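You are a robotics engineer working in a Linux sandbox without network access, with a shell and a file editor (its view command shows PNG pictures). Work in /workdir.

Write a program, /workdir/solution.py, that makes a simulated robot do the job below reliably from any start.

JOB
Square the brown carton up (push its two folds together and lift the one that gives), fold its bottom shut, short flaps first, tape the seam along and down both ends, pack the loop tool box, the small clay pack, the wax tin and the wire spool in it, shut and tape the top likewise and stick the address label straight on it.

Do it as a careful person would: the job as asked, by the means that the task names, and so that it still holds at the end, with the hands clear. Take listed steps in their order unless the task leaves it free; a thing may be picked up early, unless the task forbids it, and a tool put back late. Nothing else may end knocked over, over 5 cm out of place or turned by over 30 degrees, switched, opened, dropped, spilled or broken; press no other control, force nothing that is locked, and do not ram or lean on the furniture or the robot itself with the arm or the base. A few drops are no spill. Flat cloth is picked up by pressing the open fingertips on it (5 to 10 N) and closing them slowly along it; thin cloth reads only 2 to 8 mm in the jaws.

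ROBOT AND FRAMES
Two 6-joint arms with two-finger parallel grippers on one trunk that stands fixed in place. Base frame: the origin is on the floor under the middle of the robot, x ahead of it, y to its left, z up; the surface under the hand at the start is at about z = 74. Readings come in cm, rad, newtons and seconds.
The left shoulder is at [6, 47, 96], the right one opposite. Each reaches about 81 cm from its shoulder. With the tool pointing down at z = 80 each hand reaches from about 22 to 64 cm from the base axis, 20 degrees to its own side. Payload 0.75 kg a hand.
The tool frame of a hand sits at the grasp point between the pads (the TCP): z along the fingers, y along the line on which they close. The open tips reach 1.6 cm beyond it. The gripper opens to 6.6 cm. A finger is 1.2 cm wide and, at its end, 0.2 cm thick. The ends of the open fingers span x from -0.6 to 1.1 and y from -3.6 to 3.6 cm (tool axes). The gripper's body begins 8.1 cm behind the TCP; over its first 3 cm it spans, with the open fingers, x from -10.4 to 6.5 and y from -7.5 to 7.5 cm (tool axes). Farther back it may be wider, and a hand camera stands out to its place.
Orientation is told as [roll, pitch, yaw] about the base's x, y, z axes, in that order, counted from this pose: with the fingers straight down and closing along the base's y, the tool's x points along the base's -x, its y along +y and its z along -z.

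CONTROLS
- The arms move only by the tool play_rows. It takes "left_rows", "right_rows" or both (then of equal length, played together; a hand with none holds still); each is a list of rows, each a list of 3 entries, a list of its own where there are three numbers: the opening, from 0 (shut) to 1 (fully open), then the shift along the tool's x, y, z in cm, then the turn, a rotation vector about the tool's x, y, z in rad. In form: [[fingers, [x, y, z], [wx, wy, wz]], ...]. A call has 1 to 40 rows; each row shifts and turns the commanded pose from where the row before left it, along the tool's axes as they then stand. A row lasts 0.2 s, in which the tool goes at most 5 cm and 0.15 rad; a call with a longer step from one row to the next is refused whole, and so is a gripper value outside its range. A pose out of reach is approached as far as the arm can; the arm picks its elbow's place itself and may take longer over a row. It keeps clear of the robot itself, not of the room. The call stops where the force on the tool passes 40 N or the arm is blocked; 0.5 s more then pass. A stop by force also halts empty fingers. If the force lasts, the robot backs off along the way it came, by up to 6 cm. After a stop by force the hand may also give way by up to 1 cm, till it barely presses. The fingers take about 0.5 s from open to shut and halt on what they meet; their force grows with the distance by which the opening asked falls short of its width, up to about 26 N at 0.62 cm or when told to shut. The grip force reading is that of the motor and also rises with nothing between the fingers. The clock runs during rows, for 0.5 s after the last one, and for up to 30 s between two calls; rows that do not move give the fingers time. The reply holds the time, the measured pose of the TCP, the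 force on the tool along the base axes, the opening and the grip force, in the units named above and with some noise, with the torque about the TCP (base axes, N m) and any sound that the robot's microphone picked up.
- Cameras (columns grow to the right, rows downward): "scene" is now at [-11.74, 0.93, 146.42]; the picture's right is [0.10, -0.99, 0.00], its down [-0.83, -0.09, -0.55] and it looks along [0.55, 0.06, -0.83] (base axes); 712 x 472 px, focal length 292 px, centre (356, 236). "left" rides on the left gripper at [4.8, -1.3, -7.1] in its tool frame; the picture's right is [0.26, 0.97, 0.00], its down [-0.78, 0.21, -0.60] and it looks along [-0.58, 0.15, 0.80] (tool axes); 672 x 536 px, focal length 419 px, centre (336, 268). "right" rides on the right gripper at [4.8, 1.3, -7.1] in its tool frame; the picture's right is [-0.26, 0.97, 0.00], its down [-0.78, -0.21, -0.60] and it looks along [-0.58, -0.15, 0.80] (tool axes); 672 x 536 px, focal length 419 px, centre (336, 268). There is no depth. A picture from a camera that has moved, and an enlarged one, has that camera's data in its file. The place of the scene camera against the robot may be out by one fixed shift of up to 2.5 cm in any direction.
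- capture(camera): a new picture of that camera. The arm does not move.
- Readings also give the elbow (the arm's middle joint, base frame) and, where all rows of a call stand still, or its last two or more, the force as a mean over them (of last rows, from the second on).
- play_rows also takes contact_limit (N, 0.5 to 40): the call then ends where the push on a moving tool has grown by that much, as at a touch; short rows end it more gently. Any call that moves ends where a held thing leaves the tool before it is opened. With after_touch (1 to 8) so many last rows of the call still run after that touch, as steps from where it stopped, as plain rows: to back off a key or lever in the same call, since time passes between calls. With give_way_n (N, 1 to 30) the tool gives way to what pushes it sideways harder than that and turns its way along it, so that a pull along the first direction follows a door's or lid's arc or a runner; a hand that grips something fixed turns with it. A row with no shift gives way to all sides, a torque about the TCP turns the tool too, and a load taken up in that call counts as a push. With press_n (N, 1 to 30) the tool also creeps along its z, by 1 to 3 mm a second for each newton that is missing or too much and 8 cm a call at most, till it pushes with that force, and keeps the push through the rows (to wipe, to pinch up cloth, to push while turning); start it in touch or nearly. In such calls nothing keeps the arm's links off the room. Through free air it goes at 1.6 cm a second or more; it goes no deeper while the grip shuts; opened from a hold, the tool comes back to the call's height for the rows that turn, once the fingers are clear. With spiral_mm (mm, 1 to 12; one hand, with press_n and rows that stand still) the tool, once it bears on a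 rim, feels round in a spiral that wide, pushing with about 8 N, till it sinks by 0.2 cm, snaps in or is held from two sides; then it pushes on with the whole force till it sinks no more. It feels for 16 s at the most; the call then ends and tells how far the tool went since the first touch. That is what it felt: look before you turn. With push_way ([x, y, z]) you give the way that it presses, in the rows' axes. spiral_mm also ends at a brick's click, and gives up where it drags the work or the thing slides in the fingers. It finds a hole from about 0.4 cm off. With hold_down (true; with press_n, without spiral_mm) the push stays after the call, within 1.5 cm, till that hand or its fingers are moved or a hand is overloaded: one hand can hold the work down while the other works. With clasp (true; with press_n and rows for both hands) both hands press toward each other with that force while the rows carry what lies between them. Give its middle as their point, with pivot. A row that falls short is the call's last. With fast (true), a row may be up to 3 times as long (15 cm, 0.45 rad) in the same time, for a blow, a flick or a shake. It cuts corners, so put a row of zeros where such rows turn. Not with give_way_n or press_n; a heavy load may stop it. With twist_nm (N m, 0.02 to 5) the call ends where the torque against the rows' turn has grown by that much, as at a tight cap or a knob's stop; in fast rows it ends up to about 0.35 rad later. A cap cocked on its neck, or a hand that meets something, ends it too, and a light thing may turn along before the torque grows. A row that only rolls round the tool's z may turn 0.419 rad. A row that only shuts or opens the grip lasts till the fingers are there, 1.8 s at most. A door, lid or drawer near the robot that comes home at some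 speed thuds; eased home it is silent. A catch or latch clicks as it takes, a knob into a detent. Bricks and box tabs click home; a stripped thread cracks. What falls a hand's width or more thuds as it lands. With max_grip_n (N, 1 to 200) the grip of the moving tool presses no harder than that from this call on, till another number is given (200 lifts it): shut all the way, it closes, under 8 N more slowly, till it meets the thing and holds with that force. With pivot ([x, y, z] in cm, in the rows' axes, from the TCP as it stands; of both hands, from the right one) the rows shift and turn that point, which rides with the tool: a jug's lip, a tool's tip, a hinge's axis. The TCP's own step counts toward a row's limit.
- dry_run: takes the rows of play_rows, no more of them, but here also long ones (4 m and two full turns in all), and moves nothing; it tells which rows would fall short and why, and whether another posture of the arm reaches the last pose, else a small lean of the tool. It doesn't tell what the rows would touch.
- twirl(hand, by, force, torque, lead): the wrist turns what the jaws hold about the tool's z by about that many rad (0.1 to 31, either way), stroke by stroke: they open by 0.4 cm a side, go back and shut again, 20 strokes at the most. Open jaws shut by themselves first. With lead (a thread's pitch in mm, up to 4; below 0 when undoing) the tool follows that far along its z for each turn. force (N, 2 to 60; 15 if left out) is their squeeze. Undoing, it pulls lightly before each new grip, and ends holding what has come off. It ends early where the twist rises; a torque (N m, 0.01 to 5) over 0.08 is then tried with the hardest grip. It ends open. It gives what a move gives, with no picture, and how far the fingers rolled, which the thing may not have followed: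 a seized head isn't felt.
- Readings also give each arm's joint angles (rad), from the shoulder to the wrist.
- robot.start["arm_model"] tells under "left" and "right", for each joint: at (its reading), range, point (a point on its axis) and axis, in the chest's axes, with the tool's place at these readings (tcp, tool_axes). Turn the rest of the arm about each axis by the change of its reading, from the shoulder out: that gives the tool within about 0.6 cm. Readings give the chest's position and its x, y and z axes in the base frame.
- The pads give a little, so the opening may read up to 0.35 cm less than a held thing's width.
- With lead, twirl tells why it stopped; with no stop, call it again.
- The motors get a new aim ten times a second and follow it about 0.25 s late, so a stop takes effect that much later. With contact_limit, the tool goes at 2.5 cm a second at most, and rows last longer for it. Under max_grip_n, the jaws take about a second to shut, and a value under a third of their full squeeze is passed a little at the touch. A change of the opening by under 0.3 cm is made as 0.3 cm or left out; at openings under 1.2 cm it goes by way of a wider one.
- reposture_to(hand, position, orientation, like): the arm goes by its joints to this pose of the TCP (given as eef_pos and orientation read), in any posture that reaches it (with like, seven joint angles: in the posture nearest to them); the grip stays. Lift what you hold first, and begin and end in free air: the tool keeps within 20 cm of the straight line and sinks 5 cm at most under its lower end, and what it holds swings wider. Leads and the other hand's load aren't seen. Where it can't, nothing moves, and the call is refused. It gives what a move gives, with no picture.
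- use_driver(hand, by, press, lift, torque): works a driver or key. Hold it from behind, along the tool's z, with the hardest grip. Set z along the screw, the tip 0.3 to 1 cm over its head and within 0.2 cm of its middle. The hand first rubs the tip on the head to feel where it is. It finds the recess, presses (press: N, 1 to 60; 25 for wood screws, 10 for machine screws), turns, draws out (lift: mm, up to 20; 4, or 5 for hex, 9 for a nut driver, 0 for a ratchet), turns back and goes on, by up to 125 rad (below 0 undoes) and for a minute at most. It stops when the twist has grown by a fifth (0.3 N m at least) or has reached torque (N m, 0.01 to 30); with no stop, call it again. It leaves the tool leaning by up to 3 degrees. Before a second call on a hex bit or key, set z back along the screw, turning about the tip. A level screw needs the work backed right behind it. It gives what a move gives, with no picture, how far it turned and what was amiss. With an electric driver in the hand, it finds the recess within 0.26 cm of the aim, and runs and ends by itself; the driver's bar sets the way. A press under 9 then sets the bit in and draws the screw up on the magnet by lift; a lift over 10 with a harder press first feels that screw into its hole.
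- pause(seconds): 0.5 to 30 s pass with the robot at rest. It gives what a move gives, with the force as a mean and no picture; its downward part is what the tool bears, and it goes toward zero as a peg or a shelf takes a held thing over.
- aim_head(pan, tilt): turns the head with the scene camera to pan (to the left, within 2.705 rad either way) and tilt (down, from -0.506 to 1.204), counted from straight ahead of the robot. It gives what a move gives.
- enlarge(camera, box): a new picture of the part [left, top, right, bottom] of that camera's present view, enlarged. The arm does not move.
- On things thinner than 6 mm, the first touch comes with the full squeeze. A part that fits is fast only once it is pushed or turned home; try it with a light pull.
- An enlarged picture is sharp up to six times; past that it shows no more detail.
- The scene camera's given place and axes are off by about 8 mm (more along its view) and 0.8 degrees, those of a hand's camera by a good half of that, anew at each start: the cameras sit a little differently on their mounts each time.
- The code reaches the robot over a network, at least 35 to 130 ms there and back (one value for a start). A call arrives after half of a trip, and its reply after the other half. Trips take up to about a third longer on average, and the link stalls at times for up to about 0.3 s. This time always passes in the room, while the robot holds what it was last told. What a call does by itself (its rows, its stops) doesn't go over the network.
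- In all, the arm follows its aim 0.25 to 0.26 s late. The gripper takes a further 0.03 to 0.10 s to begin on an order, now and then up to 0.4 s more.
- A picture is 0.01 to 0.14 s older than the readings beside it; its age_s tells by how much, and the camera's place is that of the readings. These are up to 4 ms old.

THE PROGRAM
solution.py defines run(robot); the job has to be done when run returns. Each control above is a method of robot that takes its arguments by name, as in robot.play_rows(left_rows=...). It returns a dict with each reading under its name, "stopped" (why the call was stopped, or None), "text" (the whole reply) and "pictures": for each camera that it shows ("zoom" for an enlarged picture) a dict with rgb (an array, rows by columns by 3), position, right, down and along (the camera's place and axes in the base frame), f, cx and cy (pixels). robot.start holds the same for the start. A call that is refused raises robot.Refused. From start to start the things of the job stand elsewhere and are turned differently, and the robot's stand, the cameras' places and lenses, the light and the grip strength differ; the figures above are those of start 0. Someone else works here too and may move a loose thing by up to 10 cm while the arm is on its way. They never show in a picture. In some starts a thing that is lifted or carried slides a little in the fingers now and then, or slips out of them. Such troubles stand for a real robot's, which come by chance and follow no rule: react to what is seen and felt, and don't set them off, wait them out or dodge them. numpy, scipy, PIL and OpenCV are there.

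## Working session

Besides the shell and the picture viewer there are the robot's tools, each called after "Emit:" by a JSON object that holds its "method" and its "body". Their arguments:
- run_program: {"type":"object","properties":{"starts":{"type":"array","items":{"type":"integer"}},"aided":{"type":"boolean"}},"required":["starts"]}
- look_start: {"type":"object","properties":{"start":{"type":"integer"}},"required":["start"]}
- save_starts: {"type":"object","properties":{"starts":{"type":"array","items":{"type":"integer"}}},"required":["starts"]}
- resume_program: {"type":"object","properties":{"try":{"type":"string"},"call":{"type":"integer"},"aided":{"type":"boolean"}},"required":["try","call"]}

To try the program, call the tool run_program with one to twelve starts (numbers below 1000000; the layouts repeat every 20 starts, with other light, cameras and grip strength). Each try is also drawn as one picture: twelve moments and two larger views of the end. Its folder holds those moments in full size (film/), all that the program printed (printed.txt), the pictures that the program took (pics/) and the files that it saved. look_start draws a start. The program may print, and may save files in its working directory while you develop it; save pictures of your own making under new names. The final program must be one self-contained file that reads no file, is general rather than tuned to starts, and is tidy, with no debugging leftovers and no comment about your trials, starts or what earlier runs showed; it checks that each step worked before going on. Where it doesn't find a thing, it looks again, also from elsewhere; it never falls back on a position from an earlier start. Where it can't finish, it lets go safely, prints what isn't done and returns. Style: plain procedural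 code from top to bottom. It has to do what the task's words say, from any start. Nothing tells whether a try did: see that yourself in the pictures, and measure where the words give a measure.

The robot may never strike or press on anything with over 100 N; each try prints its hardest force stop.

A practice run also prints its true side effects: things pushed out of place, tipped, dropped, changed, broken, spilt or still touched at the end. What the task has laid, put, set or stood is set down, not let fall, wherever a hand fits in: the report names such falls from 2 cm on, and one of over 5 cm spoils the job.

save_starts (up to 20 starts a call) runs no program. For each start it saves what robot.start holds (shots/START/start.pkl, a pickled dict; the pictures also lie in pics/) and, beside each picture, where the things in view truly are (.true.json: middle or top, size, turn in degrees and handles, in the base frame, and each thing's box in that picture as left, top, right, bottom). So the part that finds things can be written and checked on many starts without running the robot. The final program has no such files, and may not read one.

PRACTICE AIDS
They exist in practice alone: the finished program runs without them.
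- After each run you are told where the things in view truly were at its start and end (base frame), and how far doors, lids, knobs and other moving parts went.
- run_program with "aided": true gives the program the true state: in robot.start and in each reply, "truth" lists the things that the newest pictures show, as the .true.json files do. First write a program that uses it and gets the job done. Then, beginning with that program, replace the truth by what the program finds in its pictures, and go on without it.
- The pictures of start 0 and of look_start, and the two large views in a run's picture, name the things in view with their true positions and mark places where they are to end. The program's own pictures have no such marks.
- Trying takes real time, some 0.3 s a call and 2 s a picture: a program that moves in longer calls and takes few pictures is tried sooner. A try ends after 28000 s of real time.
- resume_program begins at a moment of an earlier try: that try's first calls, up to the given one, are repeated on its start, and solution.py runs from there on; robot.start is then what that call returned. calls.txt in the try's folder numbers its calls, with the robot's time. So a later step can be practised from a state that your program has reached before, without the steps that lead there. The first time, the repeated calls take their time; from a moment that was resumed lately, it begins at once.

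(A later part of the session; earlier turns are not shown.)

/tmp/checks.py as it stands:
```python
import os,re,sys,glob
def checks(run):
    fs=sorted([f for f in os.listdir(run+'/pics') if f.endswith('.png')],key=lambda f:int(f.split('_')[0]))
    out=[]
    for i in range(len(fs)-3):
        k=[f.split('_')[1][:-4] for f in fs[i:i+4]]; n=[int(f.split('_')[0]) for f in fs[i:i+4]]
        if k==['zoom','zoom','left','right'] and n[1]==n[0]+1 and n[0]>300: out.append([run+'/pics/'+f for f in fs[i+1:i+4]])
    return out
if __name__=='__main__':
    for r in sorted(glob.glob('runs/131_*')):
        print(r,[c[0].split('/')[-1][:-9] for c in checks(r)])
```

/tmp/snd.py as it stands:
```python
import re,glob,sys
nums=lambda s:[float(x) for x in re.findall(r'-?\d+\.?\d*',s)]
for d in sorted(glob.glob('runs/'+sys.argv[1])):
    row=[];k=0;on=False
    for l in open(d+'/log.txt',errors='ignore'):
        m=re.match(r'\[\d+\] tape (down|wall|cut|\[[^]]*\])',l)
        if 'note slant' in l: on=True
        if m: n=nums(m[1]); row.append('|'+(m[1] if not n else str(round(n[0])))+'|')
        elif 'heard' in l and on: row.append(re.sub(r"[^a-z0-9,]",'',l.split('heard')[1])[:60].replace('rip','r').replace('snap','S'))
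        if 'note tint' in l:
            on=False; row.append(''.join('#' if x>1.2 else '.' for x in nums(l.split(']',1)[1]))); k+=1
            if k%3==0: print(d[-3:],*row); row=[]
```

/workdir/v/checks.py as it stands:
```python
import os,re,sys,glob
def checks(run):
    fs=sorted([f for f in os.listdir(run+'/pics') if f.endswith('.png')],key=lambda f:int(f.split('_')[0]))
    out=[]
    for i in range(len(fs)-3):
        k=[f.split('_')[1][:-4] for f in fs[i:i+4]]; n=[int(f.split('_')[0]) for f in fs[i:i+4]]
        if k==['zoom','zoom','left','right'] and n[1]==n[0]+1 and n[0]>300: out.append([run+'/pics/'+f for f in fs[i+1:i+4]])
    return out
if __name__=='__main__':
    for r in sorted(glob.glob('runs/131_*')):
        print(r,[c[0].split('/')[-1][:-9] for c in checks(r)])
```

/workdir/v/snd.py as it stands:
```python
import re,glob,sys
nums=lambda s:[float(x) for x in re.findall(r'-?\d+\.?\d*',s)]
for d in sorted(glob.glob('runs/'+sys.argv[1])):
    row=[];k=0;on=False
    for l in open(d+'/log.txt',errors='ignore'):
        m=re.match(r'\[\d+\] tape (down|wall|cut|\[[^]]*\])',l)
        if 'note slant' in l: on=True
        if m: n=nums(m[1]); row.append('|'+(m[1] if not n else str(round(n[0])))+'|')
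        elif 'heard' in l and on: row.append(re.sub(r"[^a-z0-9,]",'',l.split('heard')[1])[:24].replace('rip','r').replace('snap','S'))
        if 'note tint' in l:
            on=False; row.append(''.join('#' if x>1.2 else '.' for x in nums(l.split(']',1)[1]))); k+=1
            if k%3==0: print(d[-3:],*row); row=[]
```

```bash
cd /workdir; python3 build.py; cp solution.py sol_v3.py
for d in runs/138_*; do echo "${d#runs/138_start}: $(grep -c FAILED $d/log.txt) fail; $(grep '^== ' $d/log.txt | sed -E 's/== (done|FAILED) ([0-9]+) .* tries ([0-9]+).*/\3/' | tr '\n' ' ') | packed $(grep '^packed' $d/log.txt | sed -E 's/.* ([0-9.]+) \{.*/\1/' | tr '\n' ' ')"; done; python3 v/snd.py "138_*" | grep "|" | grep -v "######### ### ###" | cut -c1-170; echo; sed -n '/== done 1 /,/== done 2 /p' runs/138_start208/log.txt | grep -v "^\[[0-9]*\] \(wire\|wax\|clay\|loop\).* 0\.[0-9]* 0\.[0-9]* " | cut -c1-140 | head -30; grep "tub" runs/138_start208/log.txt | cut -c1-120
```

```text
unused ['run'] twice set() lines 2241 longest 140
132: 0 fail; 1 1 2 4 1 1 1 2 1 3 1 1 1 1 1 1 1 2 1 1 1  | packed 0.204 0.158 0.083 0.069 
133: 0 fail; 1 1 1 3 1 1 1 2 1 3 1 1 1 1 1 1 1 2 1 1 1  | packed 0.178 0.13 0.085 0.074 
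134: 0 fail; 1 1 3 3 1 1 1 2 1 3 1 1 1 1 1 1 1 2 1 1 1  | packed 0.142 0.014 0.078 0.076 
135: 0 fail; 1 1 2 4 1 1 1 2 1 3 1 1 1 1 1 1 1 2 1 1 1  | packed 0.19 0.191 0.1 0.08 
136: 0 fail; 1 1 2 3 1 1 1 2 1 3 1 1 1 1 1 1 1 2 1 1 1  | packed 0.203 0.171 0.093 0.076 
137: 0 fail; 1 1 5 3 1 1 1 2 1 3 1 1 1 1 1 1 1 4 1 1 1  | packed 0.163 0.167 0.084 0.075 
138: 0 fail; 1 1 3 3 1 1 1 2 1 3 1 1 1 1 1 1 1 2 1 1 1  | packed 0.205 0.144 0.091 0.073 
139: 0 fail; 1 1 4 3 1 1 1 2 1 3 1 1 1 1 1 1 1 2 1 1 1  | packed 0.21 0.215 0.088 0.072 
200: 0 fail; 1 1 2 3 1 1 1 2 1 3 1 1 1 1 1 1 1 2 1 1 1  | packed 0.18 0.168 0.095 0.09 
202: 0 fail; 1 1 2 4 1 1 1 2 1 3 1 1 2 1 2 1 1 2 1 1 1  | packed 0.173 0.141 0.086 0.077 
208: 0 fail; 1 1 3 4 1 1 1 2 1 3 1 3 1 1 1 1 1 2 1 1 1  | packed 0.199 0.183 0.097 0.075 
211: 0 fail; 1 1 3 3 1 1 1 2 1 3 1 1 1 1 1 1 1 2 1 1 1  | packed 0.167 0.019 0.087 0.077 
137 |-2| r,S,r,S,r,ri |wall| r |down| r r r |9| r r S r,S |22| |24| r,S,r |wall| |cut| S ######... #.# ###

== done 1 find the things tries 1 call 80 t 161.9
[83] wire spool 0.92 1.00 [ 44.6  20.4 -80. ] None
[83] grasp clay pack [ 30.6   6.2 125.1] 1.8 [16  0  0]
[93] clay pack there 0.48 [ 30.3   6.1 -55.9] None
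width 4.48
[96] goal clay pack [30.  23.8  0. ]
[105] wire spool 0.93 1.00 [ 44.6  20.4 -80. ] None
[105] grasp loop tool box [ 49.    5.5 102.2] 0.7 [ 16.  -14.    4.4]
[116] loop tool box there 0.82 [ 48.8   5.4 -76.6] None
width 4.0
[119] goal loop tool box [ 44.  12. 140.]
== done 2 make room tries 3 call 128 t 249.5
[76] note right tub 85.5 [ 41.  -76.5 -80. ]
[80] note left tub 76.1 [ 41.5  37.5 -80. ]
```

```bash
cd /workdir; ls; cmp solution.py sol_v3.py && echo same; wc -l solution.py; python3 -c "import ast;ast.parse(open('solution.py').read());print('ok')"
```

```text
build.py
dev
dev_old1
dev_old2
dev_r108
dev_r112
dev_r124
dev_r124b
dev_r130
dev_r132
dev_r133
dev_r137
ed.py
lg.sh
mont.py
pics
resume.txt
runs
see.sh
shots
sol_v1.py
sol_v2.py
sol_v3.py
solution.py
start0
tl.sh
v
same
2241 solution.py
ok
```

Emit:
{"method": "run_program", "body": {"starts": [220,221,223,225,226,228,230,234,236,237,238,239], "aided": false}}

```text
start 220: the program ran to its end; ended at 1621 s after 788 calls; force stops 0; side effects: none; picture: runs/139_start220/film.png
truly, at the start (base frame, cm): brown carton middle [50.0, -3.0, 74.2], turned -110.0 degrees; loop tool box middle [46.4, 32.8, 75.2], turned 85.0 degrees; brown carton inside top [46.0, -1.6, 81.8], turned -110.0 degrees; small clay pack middle [29.3, 13.8, 75.6], turned 82.0 degrees; wax tin middle [46.7, 15.9, 75.3], turned -165.0 degrees; wire spool middle [64.1, 35.3, 75.7], turned 173.0 degrees; address label middle [60.9, 23.7, 81.5], turned -104.0 degrees; brown carton back bottom flap middle [36.8, -14.3, 75.1], turned to 0.0 degrees (shut 90.0, open 0.0); brown carton back wall middle [45.0, -17.2, 75.1], turned to 178.0 degrees (shut 90.0, open 0.0); brown carton front bottom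 flap middle [41.8, -0.2, 74.2], turned to 0.0 degrees (shut 90.0, open 0.0); brown carton left bottom flap middle [43.4, 3.0, 74.8], turned to 0.0 degrees (shut 90.0, open 0.0); brown carton left wall middle [51.1, 0.3, 74.8], turned to 2.0 degrees (shut 90.0, open 0.0); brown carton back top flap middle [53.1, -20.1, 75.1], turned to 0.0 degrees (shut 90.0, open 0.0); brown carton front top flap middle [58.1, -5.9, 74.2], turned to 0.0 degrees (shut 90.0, open 0.0); brown carton left top flap middle [58.9, -2.5, 74.8], turned to 0.0 degrees (shut 90.0, open 0.0); lid middle [46.0, 52.5, 84.6], turned -90.0 degrees
truly, at the end (base frame, cm): brown carton middle [41.4, -8.7, 79.0], turned -76.0 degrees; address label middle [30.7, -11.9, 84.0], turned -166.0 degrees; lid middle [46.0, 52.5, 84.6], turned -90.0 degrees; lid middle [46.0, -62.0, 84.6], turned -90.0 degrees; shellac tub middle [46.0, 52.5, 79.4], turned -90.0 degrees; clay slip tub middle [46.0, -62.0, 79.4], turned -90.0 degrees
truly, parts that move: brown carton back bottom flap turns from 90 (shut) to 0 (open) degrees: 0 at the start, -24.6 to 90.5 on the way, 90 at the end; brown carton back wall turns from 90 (shut) to 0 (open) degrees: 178 at the start, 45 to 178 on the way, 92.4 at the end; brown carton front bottom flap turns from 90 (shut) to 0 (open) degrees: 0 at the start, -24.5 to 90.6 on the way, 90 at the end; brown carton left bottom flap turns from 90 (shut) to 0 (open) degrees: 0 at the start, -1.1 to 161.6 on the way, 89.7 at the end; brown carton left wall turns from 90 (shut) to 0 (open) degrees: 2 at the start, 2 to 135 on the way, 87.6 at the end; brown carton back top flap turns from 90 (shut) to 0 (open) degrees: 0 at the start, -42.1 to 90.6 on the way, 90.5 at the end;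 brown carton front top flap turns from 90 (shut) to 0 (open) degrees: 0 at the start, -38 to 90.4 on the way, 90.3 at the end; brown carton left top flap turns from 90 (shut) to 0 (open) degrees: 0 at the start, 0 to 160 on the way, 92.8 at the end
The carton is packed, taped and labelled.

start 221: the program ran to its end; ended at 1664 s after 797 calls; force stops 0; side effects: none; picture: runs/139_start221/film.png
truly, at the start (base frame, cm): brown carton middle [46.1, -10.1, 74.2], turned -80.0 degrees; loop tool box middle [43.2, 26.8, 75.2], turned 101.0 degrees; brown carton inside top [42.0, -10.9, 81.8], turned -80.0 degrees; small clay pack middle [36.1, 14.3, 75.6], turned -170.0 degrees; wax tin middle [32.1, 5.7, 75.3], turned -168.0 degrees; wire spool middle [56.7, 23.4, 75.7], turned 171.0 degrees; address label middle [59.7, 6.8, 81.5], turned -80.0 degrees; brown carton left bottom flap middle [37.4, -8.1, 74.8], turned to 0.0 degrees (shut 90.0, open 0.0); brown carton front bottom flap middle [37.6, -11.6, 74.2], turned to 0.0 degrees (shut 90.0, open 0.0); brown carton left wall middle [45.5, -6.7, 74.8], turned to 2.0 degrees (shut 90.0, open 0.0); brown carton back bottom flap middle [40.2, -26.4, 75.1], turned to 0.0 degrees (shut 90.0, open 0.0); brown carton back wall middle [48.7, -24.9, 75.1], turned to 178.0 degrees (shut 90.0, open 0.0); lid middle [46.0, 42.5, 84.6], turned -90.0 degrees; brown carton left top flap middle [53.6, -5.3, 74.8], turned to 0.0 degrees (shut 90.0, open 0.0); brown carton front top flap middle [54.6, -8.7, 74.2], turned to 0.0 degrees (shut 90.0, open 0.0)
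truly, at the end (base frame, cm): brown carton middle [41.0, -8.8, 79.0], turned -76.0 degrees; address label middle [30.6, -10.5, 84.0], turned -165.0 degrees; lid middle [46.0, 42.5, 84.6], turned -90.0 degrees; lid middle [46.0, -72.0, 84.6], turned -90.0 degrees; shellac tub middle [46.0, 42.5, 79.4], turned -90.0 degrees; clay slip tub middle [46.0, -72.0, 79.4], turned -90.0 degrees; red tape gun middle [48.5, -48.4, 76.9], turned 6.0 degrees
truly, parts that move: brown carton left bottom flap turns from 90 (shut) to 0 (open) degrees: 0 at the start, 0 to 165.5 on the way, 89.7 at the end; brown carton front bottom flap turns from 90 (shut) to 0 (open) degrees: 0 at the start, -25.7 to 90.6 on the way, 90 at the end; brown carton left wall turns from 90 (shut) to 0 (open) degrees: 2 at the start, 2 to 135 on the way, 87.4 at the end; brown carton back bottom flap turns from 90 (shut) to 0 (open) degrees: 0 at the start, -24.7 to 90.6 on the way, 90 at the end; brown carton back wall turns from 90 (shut) to 0 (open) degrees: 178 at the start, 45 to 178 on the way, 92.6 at the end; brown carton left top flap turns from 90 (shut) to 0 (open) degrees: 0 at the start, 0 to 164.4 on the way, 99.7 at the end; brown carton front top flap turns from 90 (shut) to 0 (open) degrees: 0 at the start, -43.6 to 90.3 on the way, 90.3 at the end; brown carton back top flap turns from 90 (shut) to 0 (open) degrees: 0 at the start, -40.5 to 90.4 on the way, 90.2 at the end
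The carton is packed, taped and labelled.

start 223: the program ran to its end; ended at 1631 s after 817 calls; force stops 0; side effects: none; picture: runs/139_start223/film.png
truly, at the start (base frame, cm): brown carton middle [45.1, -12.6, 74.2], turned -91.0 degrees; loop tool box middle [35.9, 27.6, 75.2], turned 18.0 degrees; brown carton inside top [40.9, -12.6, 81.8], turned -91.0 degrees; small clay pack middle [49.7, 19.0, 75.6], turned 4.0 degrees; wax tin middle [47.7, 9.2, 75.3], turned 6.0 degrees; wire spool middle [40.6, 11.6, 75.7], turned -81.0 degrees; address label middle [62.2, 14.0, 81.5], turned -90.0 degrees; brown carton left bottom flap middle [36.9, -9.0, 74.8], turned to 0.0 degrees (shut 90.0, open 0.0); brown carton front bottom flap middle [36.5, -12.5, 74.2], turned to 0.0 degrees (shut 90.0, open 0.0); brown carton left wall middle [45.2, -9.1, 74.8], turned to 2.0 degrees (shut 90.0, open 0.0); brown carton back bottom flap middle [36.3, -27.5, 75.1], turned to 0.0 degrees (shut 90.0, open 0.0); brown carton left top flap middle [53.4, -9.2, 74.8], turned to 0.0 degrees (shut 90.0, open 0.0); brown carton back wall middle [45.0, -27.6, 75.1], turned to 178.0 degrees (shut 90.0, open 0.0); brown carton front top flap middle [53.8, -12.7, 74.2], turned to 0.0 degrees (shut 90.0, open 0.0); lid middle [46.0, 42.5, 84.6], turned -90.0 degrees; brown carton back top flap middle [53.6, -27.7, 75.1], turned to 0.0 degrees (shut 90.0, open 0.0)
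truly, at the end (base frame, cm): brown carton middle [41.2, -8.8, 79.0], turned -77.0 degrees; address label middle [30.8, -11.4, 84.0], turned -166.0 degrees; lid middle [46.0, 42.5, 84.6], turned -90.0 degrees; lid middle [46.0, -72.0, 84.6], turned -90.0 degrees; shellac tub middle [46.0, 42.5, 79.4], turned -90.0 degrees; clay slip tub middle [46.0, -72.0, 79.4], turned -90.0 degrees; red tape gun middle [48.3, -48.0, 76.9], turned 6.0 degrees
truly, parts that move: brown carton left bottom flap turns from 90 (shut) to 0 (open) degrees: 0 at the start, 0 to 162.6 on the way, 89.7 at the end; brown carton front bottom flap turns from 90 (shut) to 0 (open) degrees: 0 at the start, -26.2 to 90.8 on the way, 90 at the end; brown carton left wall turns from 90 (shut) to 0 (open) degrees: 2 at the start, 2 to 135 on the way, 88.4 at the end; brown carton back bottom flap turns from 90 (shut) to 0 (open) degrees: 0 at the start, -24.8 to 90.8 on the way, 90 at the end; brown carton left top flap turns from 90 (shut) to 0 (open) degrees: 0 at the start, 0 to 166.3 on the way, 98 at the end; brown carton back wall turns from 90 (shut) to 0 (open) degrees: 178 at the start, 45 to 178 on the way, 91.6 at the end; brown carton front top flap turns from 90 (shut) to 0 (open) degrees: 0 at the start, -40.9 to 90.6 on the way, 90.5 at the end; brown carton back top flap turns from 90 (shut) to 0 (open) degrees: 0 at the start, -42.8 to 90.7 on the way, 90.6 at the end
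While trying to pack the loop tool box: the loop tool box has been moved
The carton is packed, taped and labelled.

start 225: the program ran to its end; ended at 1749 s after 867 calls; force stops 0; side effects: none; picture: runs/139_start225/film.png
truly, at the start (base frame, cm): loop tool box middle [42.8, 19.3, 75.2], turned -95.0 degrees; brown carton inside top [34.8, -7.8, 81.8], turned -69.0 degrees; small clay pack middle [29.7, 13.9, 75.6], turned 61.0 degrees; wax tin middle [33.9, 30.1, 75.3], turned -60.0 degrees; wire spool middle [53.4, 39.9, 75.7], turned 54.0 degrees; address label middle [54.7, 15.0, 81.5], turned -67.0 degrees; brown carton left wall middle [37.5, -3.0, 74.8], turned to 2.0 degrees (shut 90.0, open 0.0); brown carton left bottom flap middle [29.8, -6.0, 74.8], turned to 0.0 degrees (shut 90.0, open 0.0); brown carton front bottom flap middle [30.7, -9.5, 74.2], turned to 0.0 degrees (shut 90.0, open 0.0); brown carton left top flap middle [45.2, 0.0, 74.8], turned to 0.0 degrees (shut 90.0, open 0.0); brown carton front top flap middle [46.8, -3.1, 74.2], turned to 0.0 degrees (shut 90.0, open 0.0); lid middle [41.0, 47.5, 84.6], turned -90.0 degrees; brown carton back wall middle [44.2, -20.3, 75.1], turned to 178.0 degrees (shut 90.0, open 0.0); brown carton back bottom flap middle [36.2, -23.4, 75.1], turned to 0.0 degrees (shut 90.0, open 0.0); brown carton back top flap middle [52.3, -17.1, 75.1], turned to 0.0 degrees (shut 90.0, open 0.0); shellac tub middle [41.0, 47.5, 79.4], turned -90.0 degrees
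truly, at the end (base frame, cm): brown carton middle [40.5, -8.4, 79.0], turned -76.0 degrees; address label middle [29.9, -10.7, 83.9], turned -166.0 degrees; lid middle [41.0, 47.5, 84.6], turned -90.0 degrees; lid middle [41.0, -67.0, 84.6], turned -90.0 degrees; shellac tub middle [41.0, 47.5, 79.4], turned -90.0 degrees; clay slip tub middle [41.0, -67.0, 79.4], turned -90.0 degrees; red tape gun middle [43.2, -42.8, 76.9], turned 7.0 degrees
truly, parts that move: brown carton left wall turns from 90 (shut) to 0 (open) degrees: 2 at the start, 2 to 135 on the way, 89.6 at the end; brown carton left bottom flap turns from 90 (shut) to 0 (open) degrees: 0 at the start, -0.8 to 159.8 on the way, 89.7 at the end; brown carton front bottom flap turns from 90 (shut) to 0 (open) degrees: 0 at the start, -24.7 to 90.9 on the way, 90 at the end; brown carton left top flap turns from 90 (shut) to 0 (open) degrees: 0 at the start, 0 to 165.6 on the way, 100.8 at the end; brown carton front top flap turns from 90 (shut) to 0 (open) degrees: 0 at the start, -42.5 to 91 on the way, 90.9 at the end; brown carton back wall turns from 90 (shut) to 0 (open) degrees: 178 at the start, 45 to 178 on the way, 90.4 at the end; brown carton back bottom flap turns from 90 (shut) to 0 (open) degrees: 0 at the start, -24.5 to 90.8 on the way, 90 at the end; brown carton back top flap turns from 90 (shut) to 0 (open) degrees: 0 at the start, -42.6 to 91.1 on the way, 91 at the end
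The carton is packed, taped and labelled.

start 226: the program ran to its end; ended at 1689 s after 840 calls; force stops 0; side effects: none; picture: runs/139_start226/film.png
truly, at the start (base frame, cm): brown carton middle [43.0, -10.7, 74.2], turned -80.0 degrees; loop tool box middle [42.2, 18.3, 75.2], turned 100.0 degrees; brown carton inside top [38.9, -11.4, 81.8], turned -80.0 degrees; small clay pack middle [32.0, 14.1, 75.6], turned -54.0 degrees; wax tin middle [39.5, 36.2, 75.3], turned -137.0 degrees; wire spool middle [30.4, 30.6, 75.7], turned 36.0 degrees; address label middle [55.0, 20.1, 81.5], turned -83.0 degrees; brown carton left bottom flap middle [34.3, -8.7, 74.8], turned to 0.0 degrees (shut 90.0, open 0.0); brown carton front bottom flap middle [34.5, -12.2, 74.2], turned to 0.0 degrees (shut 90.0, open 0.0); lid middle [41.0, 47.5, 84.6], turned -90.0 degrees; brown carton left wall middle [42.4, -7.3, 74.8], turned to 2.0 degrees (shut 90.0, open 0.0); label feeder middle [57.6, 20.4, 77.7], turned -83.0 degrees; shellac tub middle [41.0, 47.5, 79.4], turned -90.0 degrees; brown carton left top flap middle [50.5, -5.8, 74.8], turned to 0.0 degrees (shut 90.0, open 0.0); brown carton back bottom flap middle [37.1, -27.0, 75.1], turned to 0.0 degrees (shut 90.0, open 0.0); brown carton front top flap middle [51.5, -9.2, 74.2], turned to 0.0 degrees (shut 90.0, open 0.0)
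truly, at the end (base frame, cm): brown carton middle [39.9, -9.3, 79.0], turned -78.0 degrees; address label middle [29.2, -10.8, 84.0], turned -167.0 degrees; lid middle [41.0, 47.5, 84.6], turned -90.0 degrees; lid middle [41.0, -67.0, 84.6], turned -90.0 degrees; shellac tub middle [41.0, 47.5, 79.4], turned -90.0 degrees; clay slip tub middle [41.0, -67.0, 79.4], turned -90.0 degrees; red tape gun middle [42.9, -43.0, 76.9], turned 7.0 degrees
truly, parts that move: brown carton left bottom flap turns from 90 (shut) to 0 (open) degrees: 0 at the start, 0 to 164.8 on the way, 89.7 at the end; brown carton front bottom flap turns from 90 (shut) to 0 (open) degrees: 0 at the start, -22 to 91 on the way, 90 at the end; brown carton left wall turns from 90 (shut) to 0 (open) degrees: 2 at the start, 2 to 135 on the way, 89.4 at the end; brown carton left top flap turns from 90 (shut) to 0 (open) degrees: 0 at the start, 0 to 161.9 on the way, 95.3 at the end; brown carton back bottom flap turns from 90 (shut) to 0 (open) degrees: 0 at the start, -24.4 to 91 on the way, 90 at the end; brown carton front top flap turns from 90 (shut) to 0 (open) degrees: 0 at the start, -39.8 to 90.7 on the way, 90.6 at the end; brown carton back wall turns from 90 (shut) to 0 (open) degrees: 178 at the start, 45 to 178 on the way, 90.6 at the end; brown carton back top flap turns from 90 (shut) to 0 (open) degrees: 0 at the start, -45 to 90.9 on the way, 90.7 at the end
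While trying to pack the wire spool: the wire spool has been moved
The carton is packed, taped and labelled.

start 228: the program ran to its end; ended at 1624 s after 806 calls; force stops 0; side effects: none; picture: runs/139_start228/film.png
truly, at the start (base frame, cm): brown carton middle [40.3, -16.3, 74.2], turned -86.0 degrees; loop tool box middle [48.5, 5.4, 75.2], turned 103.0 degrees; brown carton inside top [36.1, -16.6, 81.8], turned -86.0 degrees; small clay pack middle [30.3, 6.2, 75.6], turned -55.0 degrees; wax tin middle [55.2, 26.5, 75.3], turned -163.0 degrees; wire spool middle [44.1, 20.2, 75.7], turned -122.0 degrees; address label middle [57.2, 7.3, 81.5], turned -95.0 degrees; brown carton left bottom flap middle [31.8, -13.4, 74.8], turned to 0.0 degrees (shut 90.0, open 0.0); brown carton front bottom flap middle [31.7, -16.9, 74.2], turned to 0.0 degrees (shut 90.0, open 0.0); brown carton left wall middle [40.1, -12.8, 74.8], turned to 2.0 degrees (shut 90.0, open 0.0); brown carton back bottom flap middle [32.9, -31.9, 75.1], turned to 0.0 degrees (shut 90.0, open 0.0); brown carton back wall middle [41.5, -31.2, 75.1], turned to 178.0 degrees (shut 90.0, open 0.0); lid middle [41.0, 37.5, 84.6], turned -90.0 degrees; brown carton left top flap middle [48.3, -12.2, 74.8], turned to 0.0 degrees (shut 90.0, open 0.0); brown carton front top flap middle [48.9, -15.6, 74.2], turned to 0.0 degrees (shut 90.0, open 0.0); brown carton back top flap middle [50.1, -30.6, 75.1], turned to 0.0 degrees (shut 90.0, open 0.0)
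truly, at the end (base frame, cm): brown carton middle [41.1, -8.7, 79.0], turned -75.0 degrees; address label middle [30.2, -10.3, 84.0], turned -164.0 degrees; lid middle [41.0, 37.5, 84.6], turned -90.0 degrees; lid middle [41.0, -77.0, 84.6], turned -90.0 degrees; shellac tub middle [41.0, 37.5, 79.4], turned -90.0 degrees; red tape gun middle [43.7, -52.9, 76.9], turned 6.0 degrees; clay slip tub middle [41.0, -77.0, 79.4], turned -90.0 degrees
truly, parts that move: brown carton left bottom flap turns from 90 (shut) to 0 (open) degrees: 0 at the start, -1 to 166.1 on the way, 89.7 at the end; brown carton front bottom flap turns from 90 (shut) to 0 (open) degrees: 0 at the start, -25.4 to 90.9 on the way, 90 at the end; brown carton left wall turns from 90 (shut) to 0 (open) degrees: 2 at the start, 2 to 135 on the way, 89.1 at the end; brown carton back bottom flap turns from 90 (shut) to 0 (open) degrees: 0 at the start, -25.7 to 90.7 on the way, 90 at the end; brown carton back wall turns from 90 (shut) to 0 (open) degrees: 178 at the start, 45 to 178 on the way, 90.9 at the end; brown carton left top flap turns from 90 (shut) to 0 (open) degrees: 0 at the start, 0 to 165.9 on the way, 100.9 at the end; brown carton front top flap turns from 90 (shut) to 0 (open) degrees: 0 at the start, -37.4 to 90.9 on the way, 90.8 at the end; brown carton back top flap turns from 90 (shut) to 0 (open) degrees: 0 at the start, -44.9 to 90.9 on the way, 90.7 at the end
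The carton is packed, taped and labelled.

start 230: the program ran to its end; ended at 1643 s after 808 calls; force stops 0; side effects: none; picture: runs/139_start230/film.png
truly, at the start (base frame, cm): loop tool box middle [42.5, 21.7, 75.2], turned -135.0 degrees; brown carton inside top [43.8, -3.4, 81.8], turned -142.0 degrees; small clay pack middle [34.4, 9.8, 75.6], turned -152.0 degrees; wax tin middle [29.2, 34.7, 75.3], turned 20.0 degrees; wire spool middle [39.2, 32.2, 75.7], turned -14.0 degrees; address label middle [56.8, 20.9, 81.5], turned -91.0 degrees; lid middle [41.0, 47.5, 84.6], turned -90.0 degrees; brown carton back bottom flap middle [29.2, -9.2, 75.1], turned to 0.0 degrees (shut 90.0, open 0.0); brown carton front bottom flap middle [41.0, 0.1, 74.2], turned to 0.0 degrees (shut 90.0, open 0.0); brown carton left bottom flap middle [44.0, 1.9, 74.8], turned to 0.0 degrees (shut 90.0, open 0.0); brown carton back wall middle [34.5, -16.0, 75.1], turned to 178.0 degrees (shut 90.0, open 0.0); brown carton left wall middle [49.1, -4.6, 74.8], turned to 2.0 degrees (shut 90.0, open 0.0); shellac tub middle [41.0, 47.5, 79.4], turned -90.0 degrees; brown carton back top flap middle [39.9, -22.8, 75.1], turned to 0.0 degrees (shut 90.0, open 0.0); brown carton front top flap middle [51.7, -13.5, 74.2], turned to 0.0 degrees (shut 90.0, open 0.0); brown carton left top flap middle [54.2, -11.1, 74.8], turned to 0.0 degrees (shut 90.0, open 0.0)
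truly, at the end (base frame, cm): brown carton middle [41.7, -8.6, 79.0], turned -76.0 degrees; address label middle [30.9, -11.7, 84.0], turned -167.0 degrees; lid middle [41.0, 47.5, 84.6], turned -90.0 degrees; lid middle [41.0, -67.0, 84.6], turned -90.0 degrees; shellac tub middle [41.0, 47.5, 79.4], turned -90.0 degrees; clay slip tub middle [41.0, -67.0, 79.4], turned -90.0 degrees; red tape gun middle [44.2, -43.0, 76.9], turned 5.0 degrees
truly, parts that move: brown carton back bottom flap turns from 90 (shut) to 0 (open) degrees: 0 at the start, -25.3 to 90.5 on the way, 90 at the end; brown carton front bottom flap turns from 90 (shut) to 0 (open) degrees: 0 at the start, -25.5 to 90.7 on the way, 90 at the end; brown carton left bottom flap turns from 90 (shut) to 0 (open) degrees: 0 at the start, -1.2 to 164.2 on the way, 89.7 at the end; brown carton back wall turns from 90 (shut) to 0 (open) degrees: 178 at the start, 45 to 178 on the way, 92.6 at the end; brown carton left wall turns from 90 (shut) to 0 (open) degrees: 2 at the start, 2 to 135 on the way, 87.4 at the end; brown carton back top flap turns from 90 (shut) to 0 (open) degrees: 0 at the start, -44 to 90.4 on the way, 90.2 at the end; brown carton front top flap turns from 90 (shut) to 0 (open) degrees: 0 at the start, -45.4 to 90.4 on the way, 90.3 at the end; brown carton left top flap turns from 90 (shut) to 0 (open) degrees: 0 at the start, 0 to 161.4 on the way, 95.3 at the end
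The carton is packed, taped and labelled.

start 234: the program ran to its end; ended at 1731 s after 854 calls; force stops 0; side effects: none; picture: runs/139_start234/film.png
truly, at the start (base frame, cm): brown carton middle [46.0, -9.5, 74.2], turned -90.0 degrees; loop tool box middle [48.0, 8.7, 75.2], turned -117.0 degrees; brown carton inside top [41.8, -9.5, 81.8], turned -90.0 degrees; small clay pack middle [34.1, 19.3, 75.6], turned 75.0 degrees; wax tin middle [48.3, 25.1, 75.3], turned -25.0 degrees; wire spool middle [32.4, 31.4, 75.7], turned 81.0 degrees; address label middle [58.0, 15.0, 81.5], turned -90.0 degrees; lid middle [46.0, 42.5, 84.6], turned -90.0 degrees; brown carton left bottom flap middle [37.8, -6.0, 74.8], turned to 0.0 degrees (shut 90.0, open 0.0); brown carton front bottom flap middle [37.4, -9.5, 74.2], turned to 0.0 degrees (shut 90.0, open 0.0); brown carton left wall middle [46.0, -6.0, 74.8], turned to 2.0 degrees (shut 90.0, open 0.0); brown carton back bottom flap middle [37.4, -24.5, 75.1], turned to 0.0 degrees (shut 90.0, open 0.0); shellac tub middle [46.0, 42.5, 79.4], turned -90.0 degrees; brown carton back wall middle [46.0, -24.5, 75.1], turned to 178.0 degrees (shut 90.0, open 0.0); brown carton left top flap middle [54.2, -6.0, 74.8], turned to 0.0 degrees (shut 90.0, open 0.0); brown carton front top flap middle [54.6, -9.5, 74.2], turned to 0.0 degrees (shut 90.0, open 0.0)
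truly, at the end (base frame, cm): brown carton middle [40.2, -8.1, 79.0], turned -76.0 degrees; address label middle [29.4, -11.2, 84.0], turned -166.0 degrees; lid middle [46.0, 42.5, 84.6], turned -90.0 degrees; lid middle [46.0, -72.0, 84.6], turned -90.0 degrees; shellac tub middle [46.0, 42.5, 79.4], turned -90.0 degrees; clay slip tub middle [46.0, -72.0, 79.4], turned -90.0 degrees; red tape gun middle [49.3, -48.6, 76.9], turned 6.0 degrees
truly, parts that move: brown carton left bottom flap turns from 90 (shut) to 0 (open) degrees: 0 at the start, -1.3 to 157.4 on the way, 89.7 at the end; brown carton front bottom flap turns from 90 (shut) to 0 (open) degrees: 0 at the start, -25.5 to 90.3 on the way, 90 at the end; brown carton left wall turns from 90 (shut) to 0 (open) degrees: 2 at the start, 2 to 135 on the way, 87.4 at the end; brown carton back bottom flap turns from 90 (shut) to 0 (open) degrees: 0 at the start, -24.7 to 90.5 on the way, 90 at the end; brown carton back wall turns from 90 (shut) to 0 (open) degrees: 178 at the start, 45 to 178 on the way, 92.6 at the end; brown carton left top flap turns from 90 (shut) to 0 (open) degrees: 0 at the start, 0 to 163.6 on the way, 99.3 at the end; brown carton front top flap turns from 90 (shut) to 0 (open) degrees: 0 at the start, -36.4 to 90.5 on the way, 90.5 at the end; brown carton back top flap turns from 90 (shut) to 0 (open) degrees: 0 at the start, -38.1 to 90.6 on the way, 90.4 at the end
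While trying to make room: the loop tool box is not in the left hand
The carton is packed, taped and labelled.

start 236: the program ran to its end; ended at 1950 s after 1039 calls; force stops 0; side effects: none; picture: runs/139_start236/film.png
truly, at the start (base frame, cm): loop tool box middle [35.3, 19.6, 75.2], turned -62.0 degrees; brown carton inside top [52.4, -10.9, 81.8], turned -141.0 degrees; small clay pack middle [34.8, 6.3, 75.6], turned -125.0 degrees; wax tin middle [56.8, 24.6, 75.3], turned -112.0 degrees; wire spool middle [32.6, 32.6, 75.7], turned 42.0 degrees; address label middle [47.0, 12.8, 81.5], turned -105.0 degrees; brown carton back bottom flap middle [37.9, -16.8, 75.1], turned to 0.0 degrees (shut 90.0, open 0.0); lid middle [46.0, 42.5, 84.6], turned -90.0 degrees; brown carton back wall middle [43.3, -23.6, 75.1], turned to 178.0 degrees (shut 90.0, open 0.0); brown carton front bottom flap middle [49.6, -7.5, 74.2], turned to 0.0 degrees (shut 90.0, open 0.0); brown carton left bottom flap middle [52.6, -5.6, 74.8], turned to 0.0 degrees (shut 90.0, open 0.0); label feeder middle [49.5, 12.1, 77.7], turned -105.0 degrees; shellac tub middle [46.0, 42.5, 79.4], turned -90.0 degrees; brown carton left wall middle [57.7, -12.0, 74.8], turned to 2.0 degrees (shut 90.0, open 0.0); brown carton back top flap middle [48.7, -30.3, 75.1], turned to 0.0 degrees (shut 90.0, open 0.0); brown carton front top flap middle [60.4, -20.9, 74.2], turned to 0.0 degrees (shut 90.0, open 0.0)
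truly, at the end (base frame, cm): brown carton middle [41.0, -7.6, 79.0], turned -75.0 degrees; address label middle [23.5, 58.7, 103.5], turned 175.0 degrees; lid middle [46.0, 42.5, 84.6], turned -90.0 degrees; lid middle [46.0, -72.0, 84.6], turned -90.0 degrees; shellac tub middle [46.0, 42.5, 79.4], turned -90.0 degrees; clay slip tub middle [46.0, -72.0, 79.4], turned -90.0 degrees; red tape gun middle [48.2, -48.2, 76.9], turned 6.0 degrees
truly, parts that move: brown carton back bottom flap turns from 90 (shut) to 0 (open) degrees: 0 at the start, -25.5 to 90.6 on the way, 90 at the end; brown carton back wall turns from 90 (shut) to 0 (open) degrees: 178 at the start, 45 to 178 on the way, 92.6 at the end; brown carton front bottom flap turns from 90 (shut) to 0 (open) degrees: 0 at the start, -26.1 to 90.6 on the way, 90 at the end; brown carton left bottom flap turns from 90 (shut) to 0 (open) degrees: 0 at the start, 0 to 160.8 on the way, 89.7 at the end; brown carton left wall turns from 90 (shut) to 0 (open) degrees: 2 at the start, 2 to 135 on the way, 87.4 at the end; brown carton back top flap turns from 90 (shut) to 0 (open) degrees: 0 at the start, -46.2 to 90.6 on the way, 90.5 at the end; brown carton front top flap turns from 90 (shut) to 0 (open) degrees: 0 at the start, -40.4 to 90.6 on the way, 90.5 at the end; brown carton right bottom flap turns from 90 (shut) to 0 (open) degrees: -0 at the start, -0 to 169.6 on the way, 89.7 at the end
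While trying to fold the bottom's short flaps: the carton is not as it should be
While trying to pack the wax tin: the wax tin is not in the left hand
While trying to put the label on: the label is not in the left hand
While trying to put the label on: it found no way there; nothing moved
While trying to put the label on: the label is not where it was
While trying to put the label on: the label is not where it was
Not done: put the label on; rub it down, straight; leave the tape gun lying in its place

start 237: the program ran to its end; ended at 2481 s after 1305 calls; force stops 0; side effects: none; picture: runs/139_start237/film.png
truly, at the start (base frame, cm): brown carton middle [45.6, -11.7, 74.2], turned -98.0 degrees; loop tool box middle [46.5, 9.3, 75.2], turned 88.0 degrees; brown carton inside top [41.4, -11.1, 81.8], turned -98.0 degrees; small clay pack middle [35.8, 16.9, 75.6], turned -118.0 degrees; wax tin middle [32.1, 35.3, 75.3], turned -13.0 degrees; wire spool middle [54.0, 28.0, 75.7], turned 33.0 degrees; address label middle [57.4, 12.9, 81.5], turned -70.0 degrees; brown carton left bottom flap middle [37.9, -7.1, 74.8], turned to 0.0 degrees (shut 90.0, open 0.0); brown carton front bottom flap middle [37.0, -10.5, 74.2], turned to 0.0 degrees (shut 90.0, open 0.0); brown carton left wall middle [46.1, -8.2, 74.8], turned to 2.0 degrees (shut 90.0, open 0.0); brown carton back bottom flap middle [35.0, -25.3, 75.1], turned to 0.0 degrees (shut 90.0, open 0.0); brown carton back wall middle [43.5, -26.5, 75.1], turned to 178.0 degrees (shut 90.0, open 0.0); brown carton left top flap middle [54.2, -9.3, 74.8], turned to 0.0 degrees (shut 90.0, open 0.0); brown carton front top flap middle [54.1, -12.9, 74.2], turned to 0.0 degrees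 (shut 90.0, open 0.0); lid middle [46.0, 42.5, 84.6], turned -90.0 degrees; brown carton back top flap middle [52.1, -27.7, 75.1], turned to 0.0 degrees (shut 90.0, open 0.0)
truly, at the end (base frame, cm): brown carton middle [40.5, -8.5, 79.0], turned -77.0 degrees; address label middle [30.3, -11.1, 84.0], turned -165.0 degrees; lid middle [46.0, 42.5, 84.6], turned -90.0 degrees; lid middle [46.0, -72.0, 84.6], turned -90.0 degrees; shellac tub middle [46.0, 42.5, 79.4], turned -90.0 degrees; clay slip tub middle [46.0, -72.0, 79.4], turned -90.0 degrees; red tape gun middle [48.3, -48.5, 76.9], turned 5.0 degrees
truly, parts that move: brown carton left bottom flap turns from 90 (shut) to 0 (open) degrees: 0 at the start, -1.3 to 163.6 on the way, 89.7 at the end; brown carton front bottom flap turns from 90 (shut) to 0 (open) degrees: 0 at the start, -24.3 to 90.6 on the way, 90 at the end; brown carton left wall turns from 90 (shut) to 0 (open) degrees: 2 at the start, 2 to 135 on the way, 88 at the end; brown carton back bottom flap turns from 90 (shut) to 0 (open) degrees: 0 at the start, -23.2 to 90.6 on the way, 90 at the end; brown carton back wall turns from 90 (shut) to 0 (open) degrees: 178 at the start, 45 to 178 on the way, 92 at the end; brown carton left top flap turns from 90 (shut) to 0 (open) degrees: 0 at the start, 0 to 166.6 on the way, 91.9 at the end; brown carton front top flap turns from 90 (shut) to 0 (open) degrees: 0 at the start, -35.7 to 90.5 on the way, 90.4 at the end; brown carton back top flap turns from 90 (shut) to 0 (open) degrees: 0 at the start, -39.5 to 90.6 on the way, 90.4 at the end
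While trying to tape the bottom: the tape gun has slid in the jaws
While trying to tape the bottom: stopped in row 15 (right hand): the arm was blocked; the commanded pose is now the measured one
While trying to tape the top: stopped in row 13 (right hand): the arm was blocked; the commanded pose is now the measured one
The carton is packed, taped and labelled.

start 238: the program ran to its end; ended at 1645 s after 811 calls; force stops 0; side effects: none; picture: runs/139_start238/film.png
truly, at the start (base frame, cm): brown carton middle [41.4, -12.8, 74.2], turned -88.0 degrees; loop tool box middle [44.2, 18.0, 75.2], turned 78.0 degrees; brown carton inside top [37.2, -12.9, 81.8], turned -88.0 degrees; small clay pack middle [33.1, 5.3, 75.6], turned -74.0 degrees; wax tin middle [33.5, 16.5, 75.3], turned -65.0 degrees; wire spool middle [61.2, 26.7, 75.7], turned -144.0 degrees; address label middle [60.3, 8.8, 81.5], turned -62.0 degrees; brown carton left bottom flap middle [33.0, -9.5, 74.8], turned to 0.0 degrees (shut 90.0, open 0.0); brown carton front bottom flap middle [32.7, -13.1, 74.2], turned to 0.0 degrees (shut 90.0, open 0.0); brown carton left wall middle [41.2, -9.3, 74.8], turned to 2.0 degrees (shut 90.0, open 0.0); brown carton back bottom flap middle [33.3, -28.0, 75.1], turned to 0.0 degrees (shut 90.0, open 0.0); brown carton back wall middle [41.9, -27.7, 75.1], turned to 178.0 degrees (shut 90.0, open 0.0); brown carton left top flap middle [49.5, -9.0, 74.8], turned to 0.0 degrees (shut 90.0, open 0.0); brown carton front top flap middle [50.0, -12.5, 74.2], turned to 0.0 degrees (shut 90.0, open 0.0); lid middle [46.0, 42.5, 84.6], turned -90.0 degrees; brown carton back top flap middle [50.5, -27.4, 75.1], turned to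 0.0 degrees (shut 90.0, open 0.0)
truly, at the end (base frame, cm): brown carton middle [40.8, -8.1, 79.0], turned -77.0 degrees; address label middle [30.8, -9.2, 84.0], turned -165.0 degrees; lid middle [46.0, 42.5, 84.6], turned -90.0 degrees; lid middle [46.0, -72.0, 84.6], turned -90.0 degrees; shellac tub middle [46.0, 42.5, 79.4], turned -90.0 degrees; clay slip tub middle [46.0, -72.0, 79.4], turned -90.0 degrees; red tape gun middle [48.5, -48.2, 76.9], turned 7.0 degrees
truly, parts that move: brown carton left bottom flap turns from 90 (shut) to 0 (open) degrees: 0 at the start, -0.9 to 164.1 on the way, 89.7 at the end; brown carton front bottom flap turns from 90 (shut) to 0 (open) degrees: 0 at the start, -25.7 to 90.6 on the way, 90 at the end; brown carton left wall turns from 90 (shut) to 0 (open) degrees: 2 at the start, 2 to 135 on the way, 87.4 at the end; brown carton back bottom flap turns from 90 (shut) to 0 (open) degrees: 0 at the start, -25 to 90.5 on the way, 90 at the end; brown carton back wall turns from 90 (shut) to 0 (open) degrees: 178 at the start, 45 to 178 on the way, 92.6 at the end; brown carton left top flap turns from 90 (shut) to 0 (open) degrees: 0 at the start, 0 to 145.2 on the way, 90.6 at the end; brown carton front top flap turns from 90 (shut) to 0 (open) degrees: 0 at the start, -32.8 to 90.4 on the way, 90.3 at the end; brown carton back top flap turns from 90 (shut) to 0 (open) degrees: 0 at the start, -38.7 to 90.5 on the way, 90.4 at the end
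The carton is packed, taped and labelled.

start 239: the program ran to its end; ended at 1703 s after 833 calls; force stops 0; side effects: none; picture: runs/139_start239/film.png
truly, at the start (base frame, cm): brown carton middle [47.5, -7.6, 74.2], turned -126.0 degrees; loop tool box middle [62.6, 32.0, 75.2], turned 79.0 degrees; brown carton inside top [44.1, -5.1, 81.8], turned -126.0 degrees; small clay pack middle [45.7, 31.7, 75.6], turned 161.0 degrees; wax tin middle [28.1, 27.8, 75.3], turned 97.0 degrees; wire spool middle [31.7, 13.7, 75.7], turned 171.0 degrees; address label middle [53.5, 15.0, 81.5], turned -76.0 degrees; label feeder middle [56.0, 15.7, 77.7], turned -76.0 degrees; lid middle [41.0, 47.5, 84.6], turned -90.0 degrees; shellac tub middle [41.0, 47.5, 79.4], turned -90.0 degrees; brown carton left bottom flap middle [42.9, 0.1, 74.8], turned to 0.0 degrees (shut 90.0, open 0.0); brown carton back bottom flap middle [31.7, -14.6, 75.1], turned to 0.0 degrees (shut 90.0, open 0.0); brown carton front bottom flap middle [40.5, -2.5, 74.2], turned to 0.0 degrees (shut 90.0, open 0.0); brown carton back wall middle [38.7, -19.7, 75.1], turned to 178.0 degrees (shut 90.0, open 0.0); brown carton left wall middle [49.6, -4.7, 74.8], turned to 2.0 degrees (shut 90.0, open 0.0); brown carton back top flap middle [45.7, -24.8, 75.1], turned to 0.0 degrees (shut 90.0, open 0.0)
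truly, at the end (base frame, cm): brown carton middle [41.1, -8.3, 79.0], turned -75.0 degrees; address label middle [30.5, -11.3, 84.0], turned -166.0 degrees; lid middle [41.0, 47.5, 84.6], turned -90.0 degrees; lid middle [41.0, -67.0, 84.6], turned -90.0 degrees; shellac tub middle [41.0, 47.5, 79.4], turned -90.0 degrees; clay slip tub middle [41.0, -67.0, 79.4], turned -90.0 degrees; red tape gun middle [43.0, -43.2, 76.9], turned 7.0 degrees
truly, parts that move: brown carton left bottom flap turns from 90 (shut) to 0 (open) degrees: 0 at the start, 0 to 166.2 on the way, 89.7 at the end; brown carton back bottom flap turns from 90 (shut) to 0 (open) degrees: 0 at the start, -25 to 90.6 on the way, 90 at the end; brown carton front bottom flap turns from 90 (shut) to 0 (open) degrees: 0 at the start, -25.8 to 90.7 on the way, 90 at the end; brown carton back wall turns from 90 (shut) to 0 (open) degrees: 178 at the start, 45 to 178 on the way, 92.6 at the end; brown carton left wall turns from 90 (shut) to 0 (open) degrees: 2 at the start, 2 to 135 on the way, 87.4 at the end; brown carton back top flap turns from 90 (shut) to 0 (open) degrees: 0 at the start, -49.8 to 90.6 on the way, 90.4 at the end; brown carton front top flap turns from 90 (shut) to 0 (open) degrees: 0 at the start, -38.3 to 90.5 on the way, 90.4 at the end; brown carton left top flap turns from 90 (shut) to 0 (open) degrees: 0 at the start, 0 to 165.9 on the way, 97.2 at the end
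While trying to pack the clay pack: the clay pack is not in the left hand
The carton is packed, taped and labelled.
```

```bash
cd /workdir; python3 v/ver.py "139_*" ver; ls v/ver*; cat runs/139_start236/printed.txt; cat v/ver.py
```

```text
11
v/ver.py
v/ver0.png
v/ver1.png
While trying to fold the bottom's short flaps: the carton is not as it should be
While trying to pack the wax tin: the wax tin is not in the left hand
While trying to put the label on: the label is not in the left hand
While trying to put the label on: it found no way there; nothing moved
While trying to put the label on: the label is not where it was
While trying to put the label on: the label is not where it was
Not done: put the label on; rub it down, straight; leave the tape gun lying in its place
import sys,glob,os,cv2,numpy as np
sys.path.insert(0,'/workdir/v')
from checks import checks
pat,out=sys.argv[1],sys.argv[2]
rows=[]
for r in sorted(glob.glob('/workdir/runs/'+pat)):
    if 'packed, taped' not in open(r+'/printed.txt').read(): continue
    cs=checks(r)
    fs=sorted([f for f in os.listdir(r+'/pics') if f.endswith('.png')],key=lambda f:int(f.split('_')[0]))
    num=lambda p:int(p.split('/')[-1].split('_')[0])
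    gaps=[num(b[0])-num(a[0]) for a,b in zip(cs,cs[1:])]
    k=int(np.argmax(gaps))
    lefts=[f for f in fs if f.endswith('left.png') and num(cs[k][2])<int(f.split('_')[0])<num(cs[k+1][0])]
    zs=[f for f in fs if f.endswith('zoom.png')]
    files=cs[k]+[r+'/pics/'+lefts[-1]]+cs[-1]+[r+'/pics/'+zs[-2]]
    ims=[]
    for f in files:
        im=cv2.imread(f); im=cv2.resize(im,(200,150),interpolation=cv2.INTER_AREA)
        g=np.log(0.33)/np.log(max(0.05,im.mean()/255)); im=(255*(im/255)**min(1,g)).astype(np.uint8); ims.append(im)
    cv2.putText(ims[0],r[-3:],(2,14),0,0.5,(0,255,255),1)
    rows.append(np.hstack(ims))
n=int(sys.argv[3]) if len(sys.argv)>3 else 6
for i in range(0,len(rows),n): cv2.imwrite(f'/workdir/v/{out}{i//n}.png',np.vstack(rows[i:i+n]))
print(len(rows))
```

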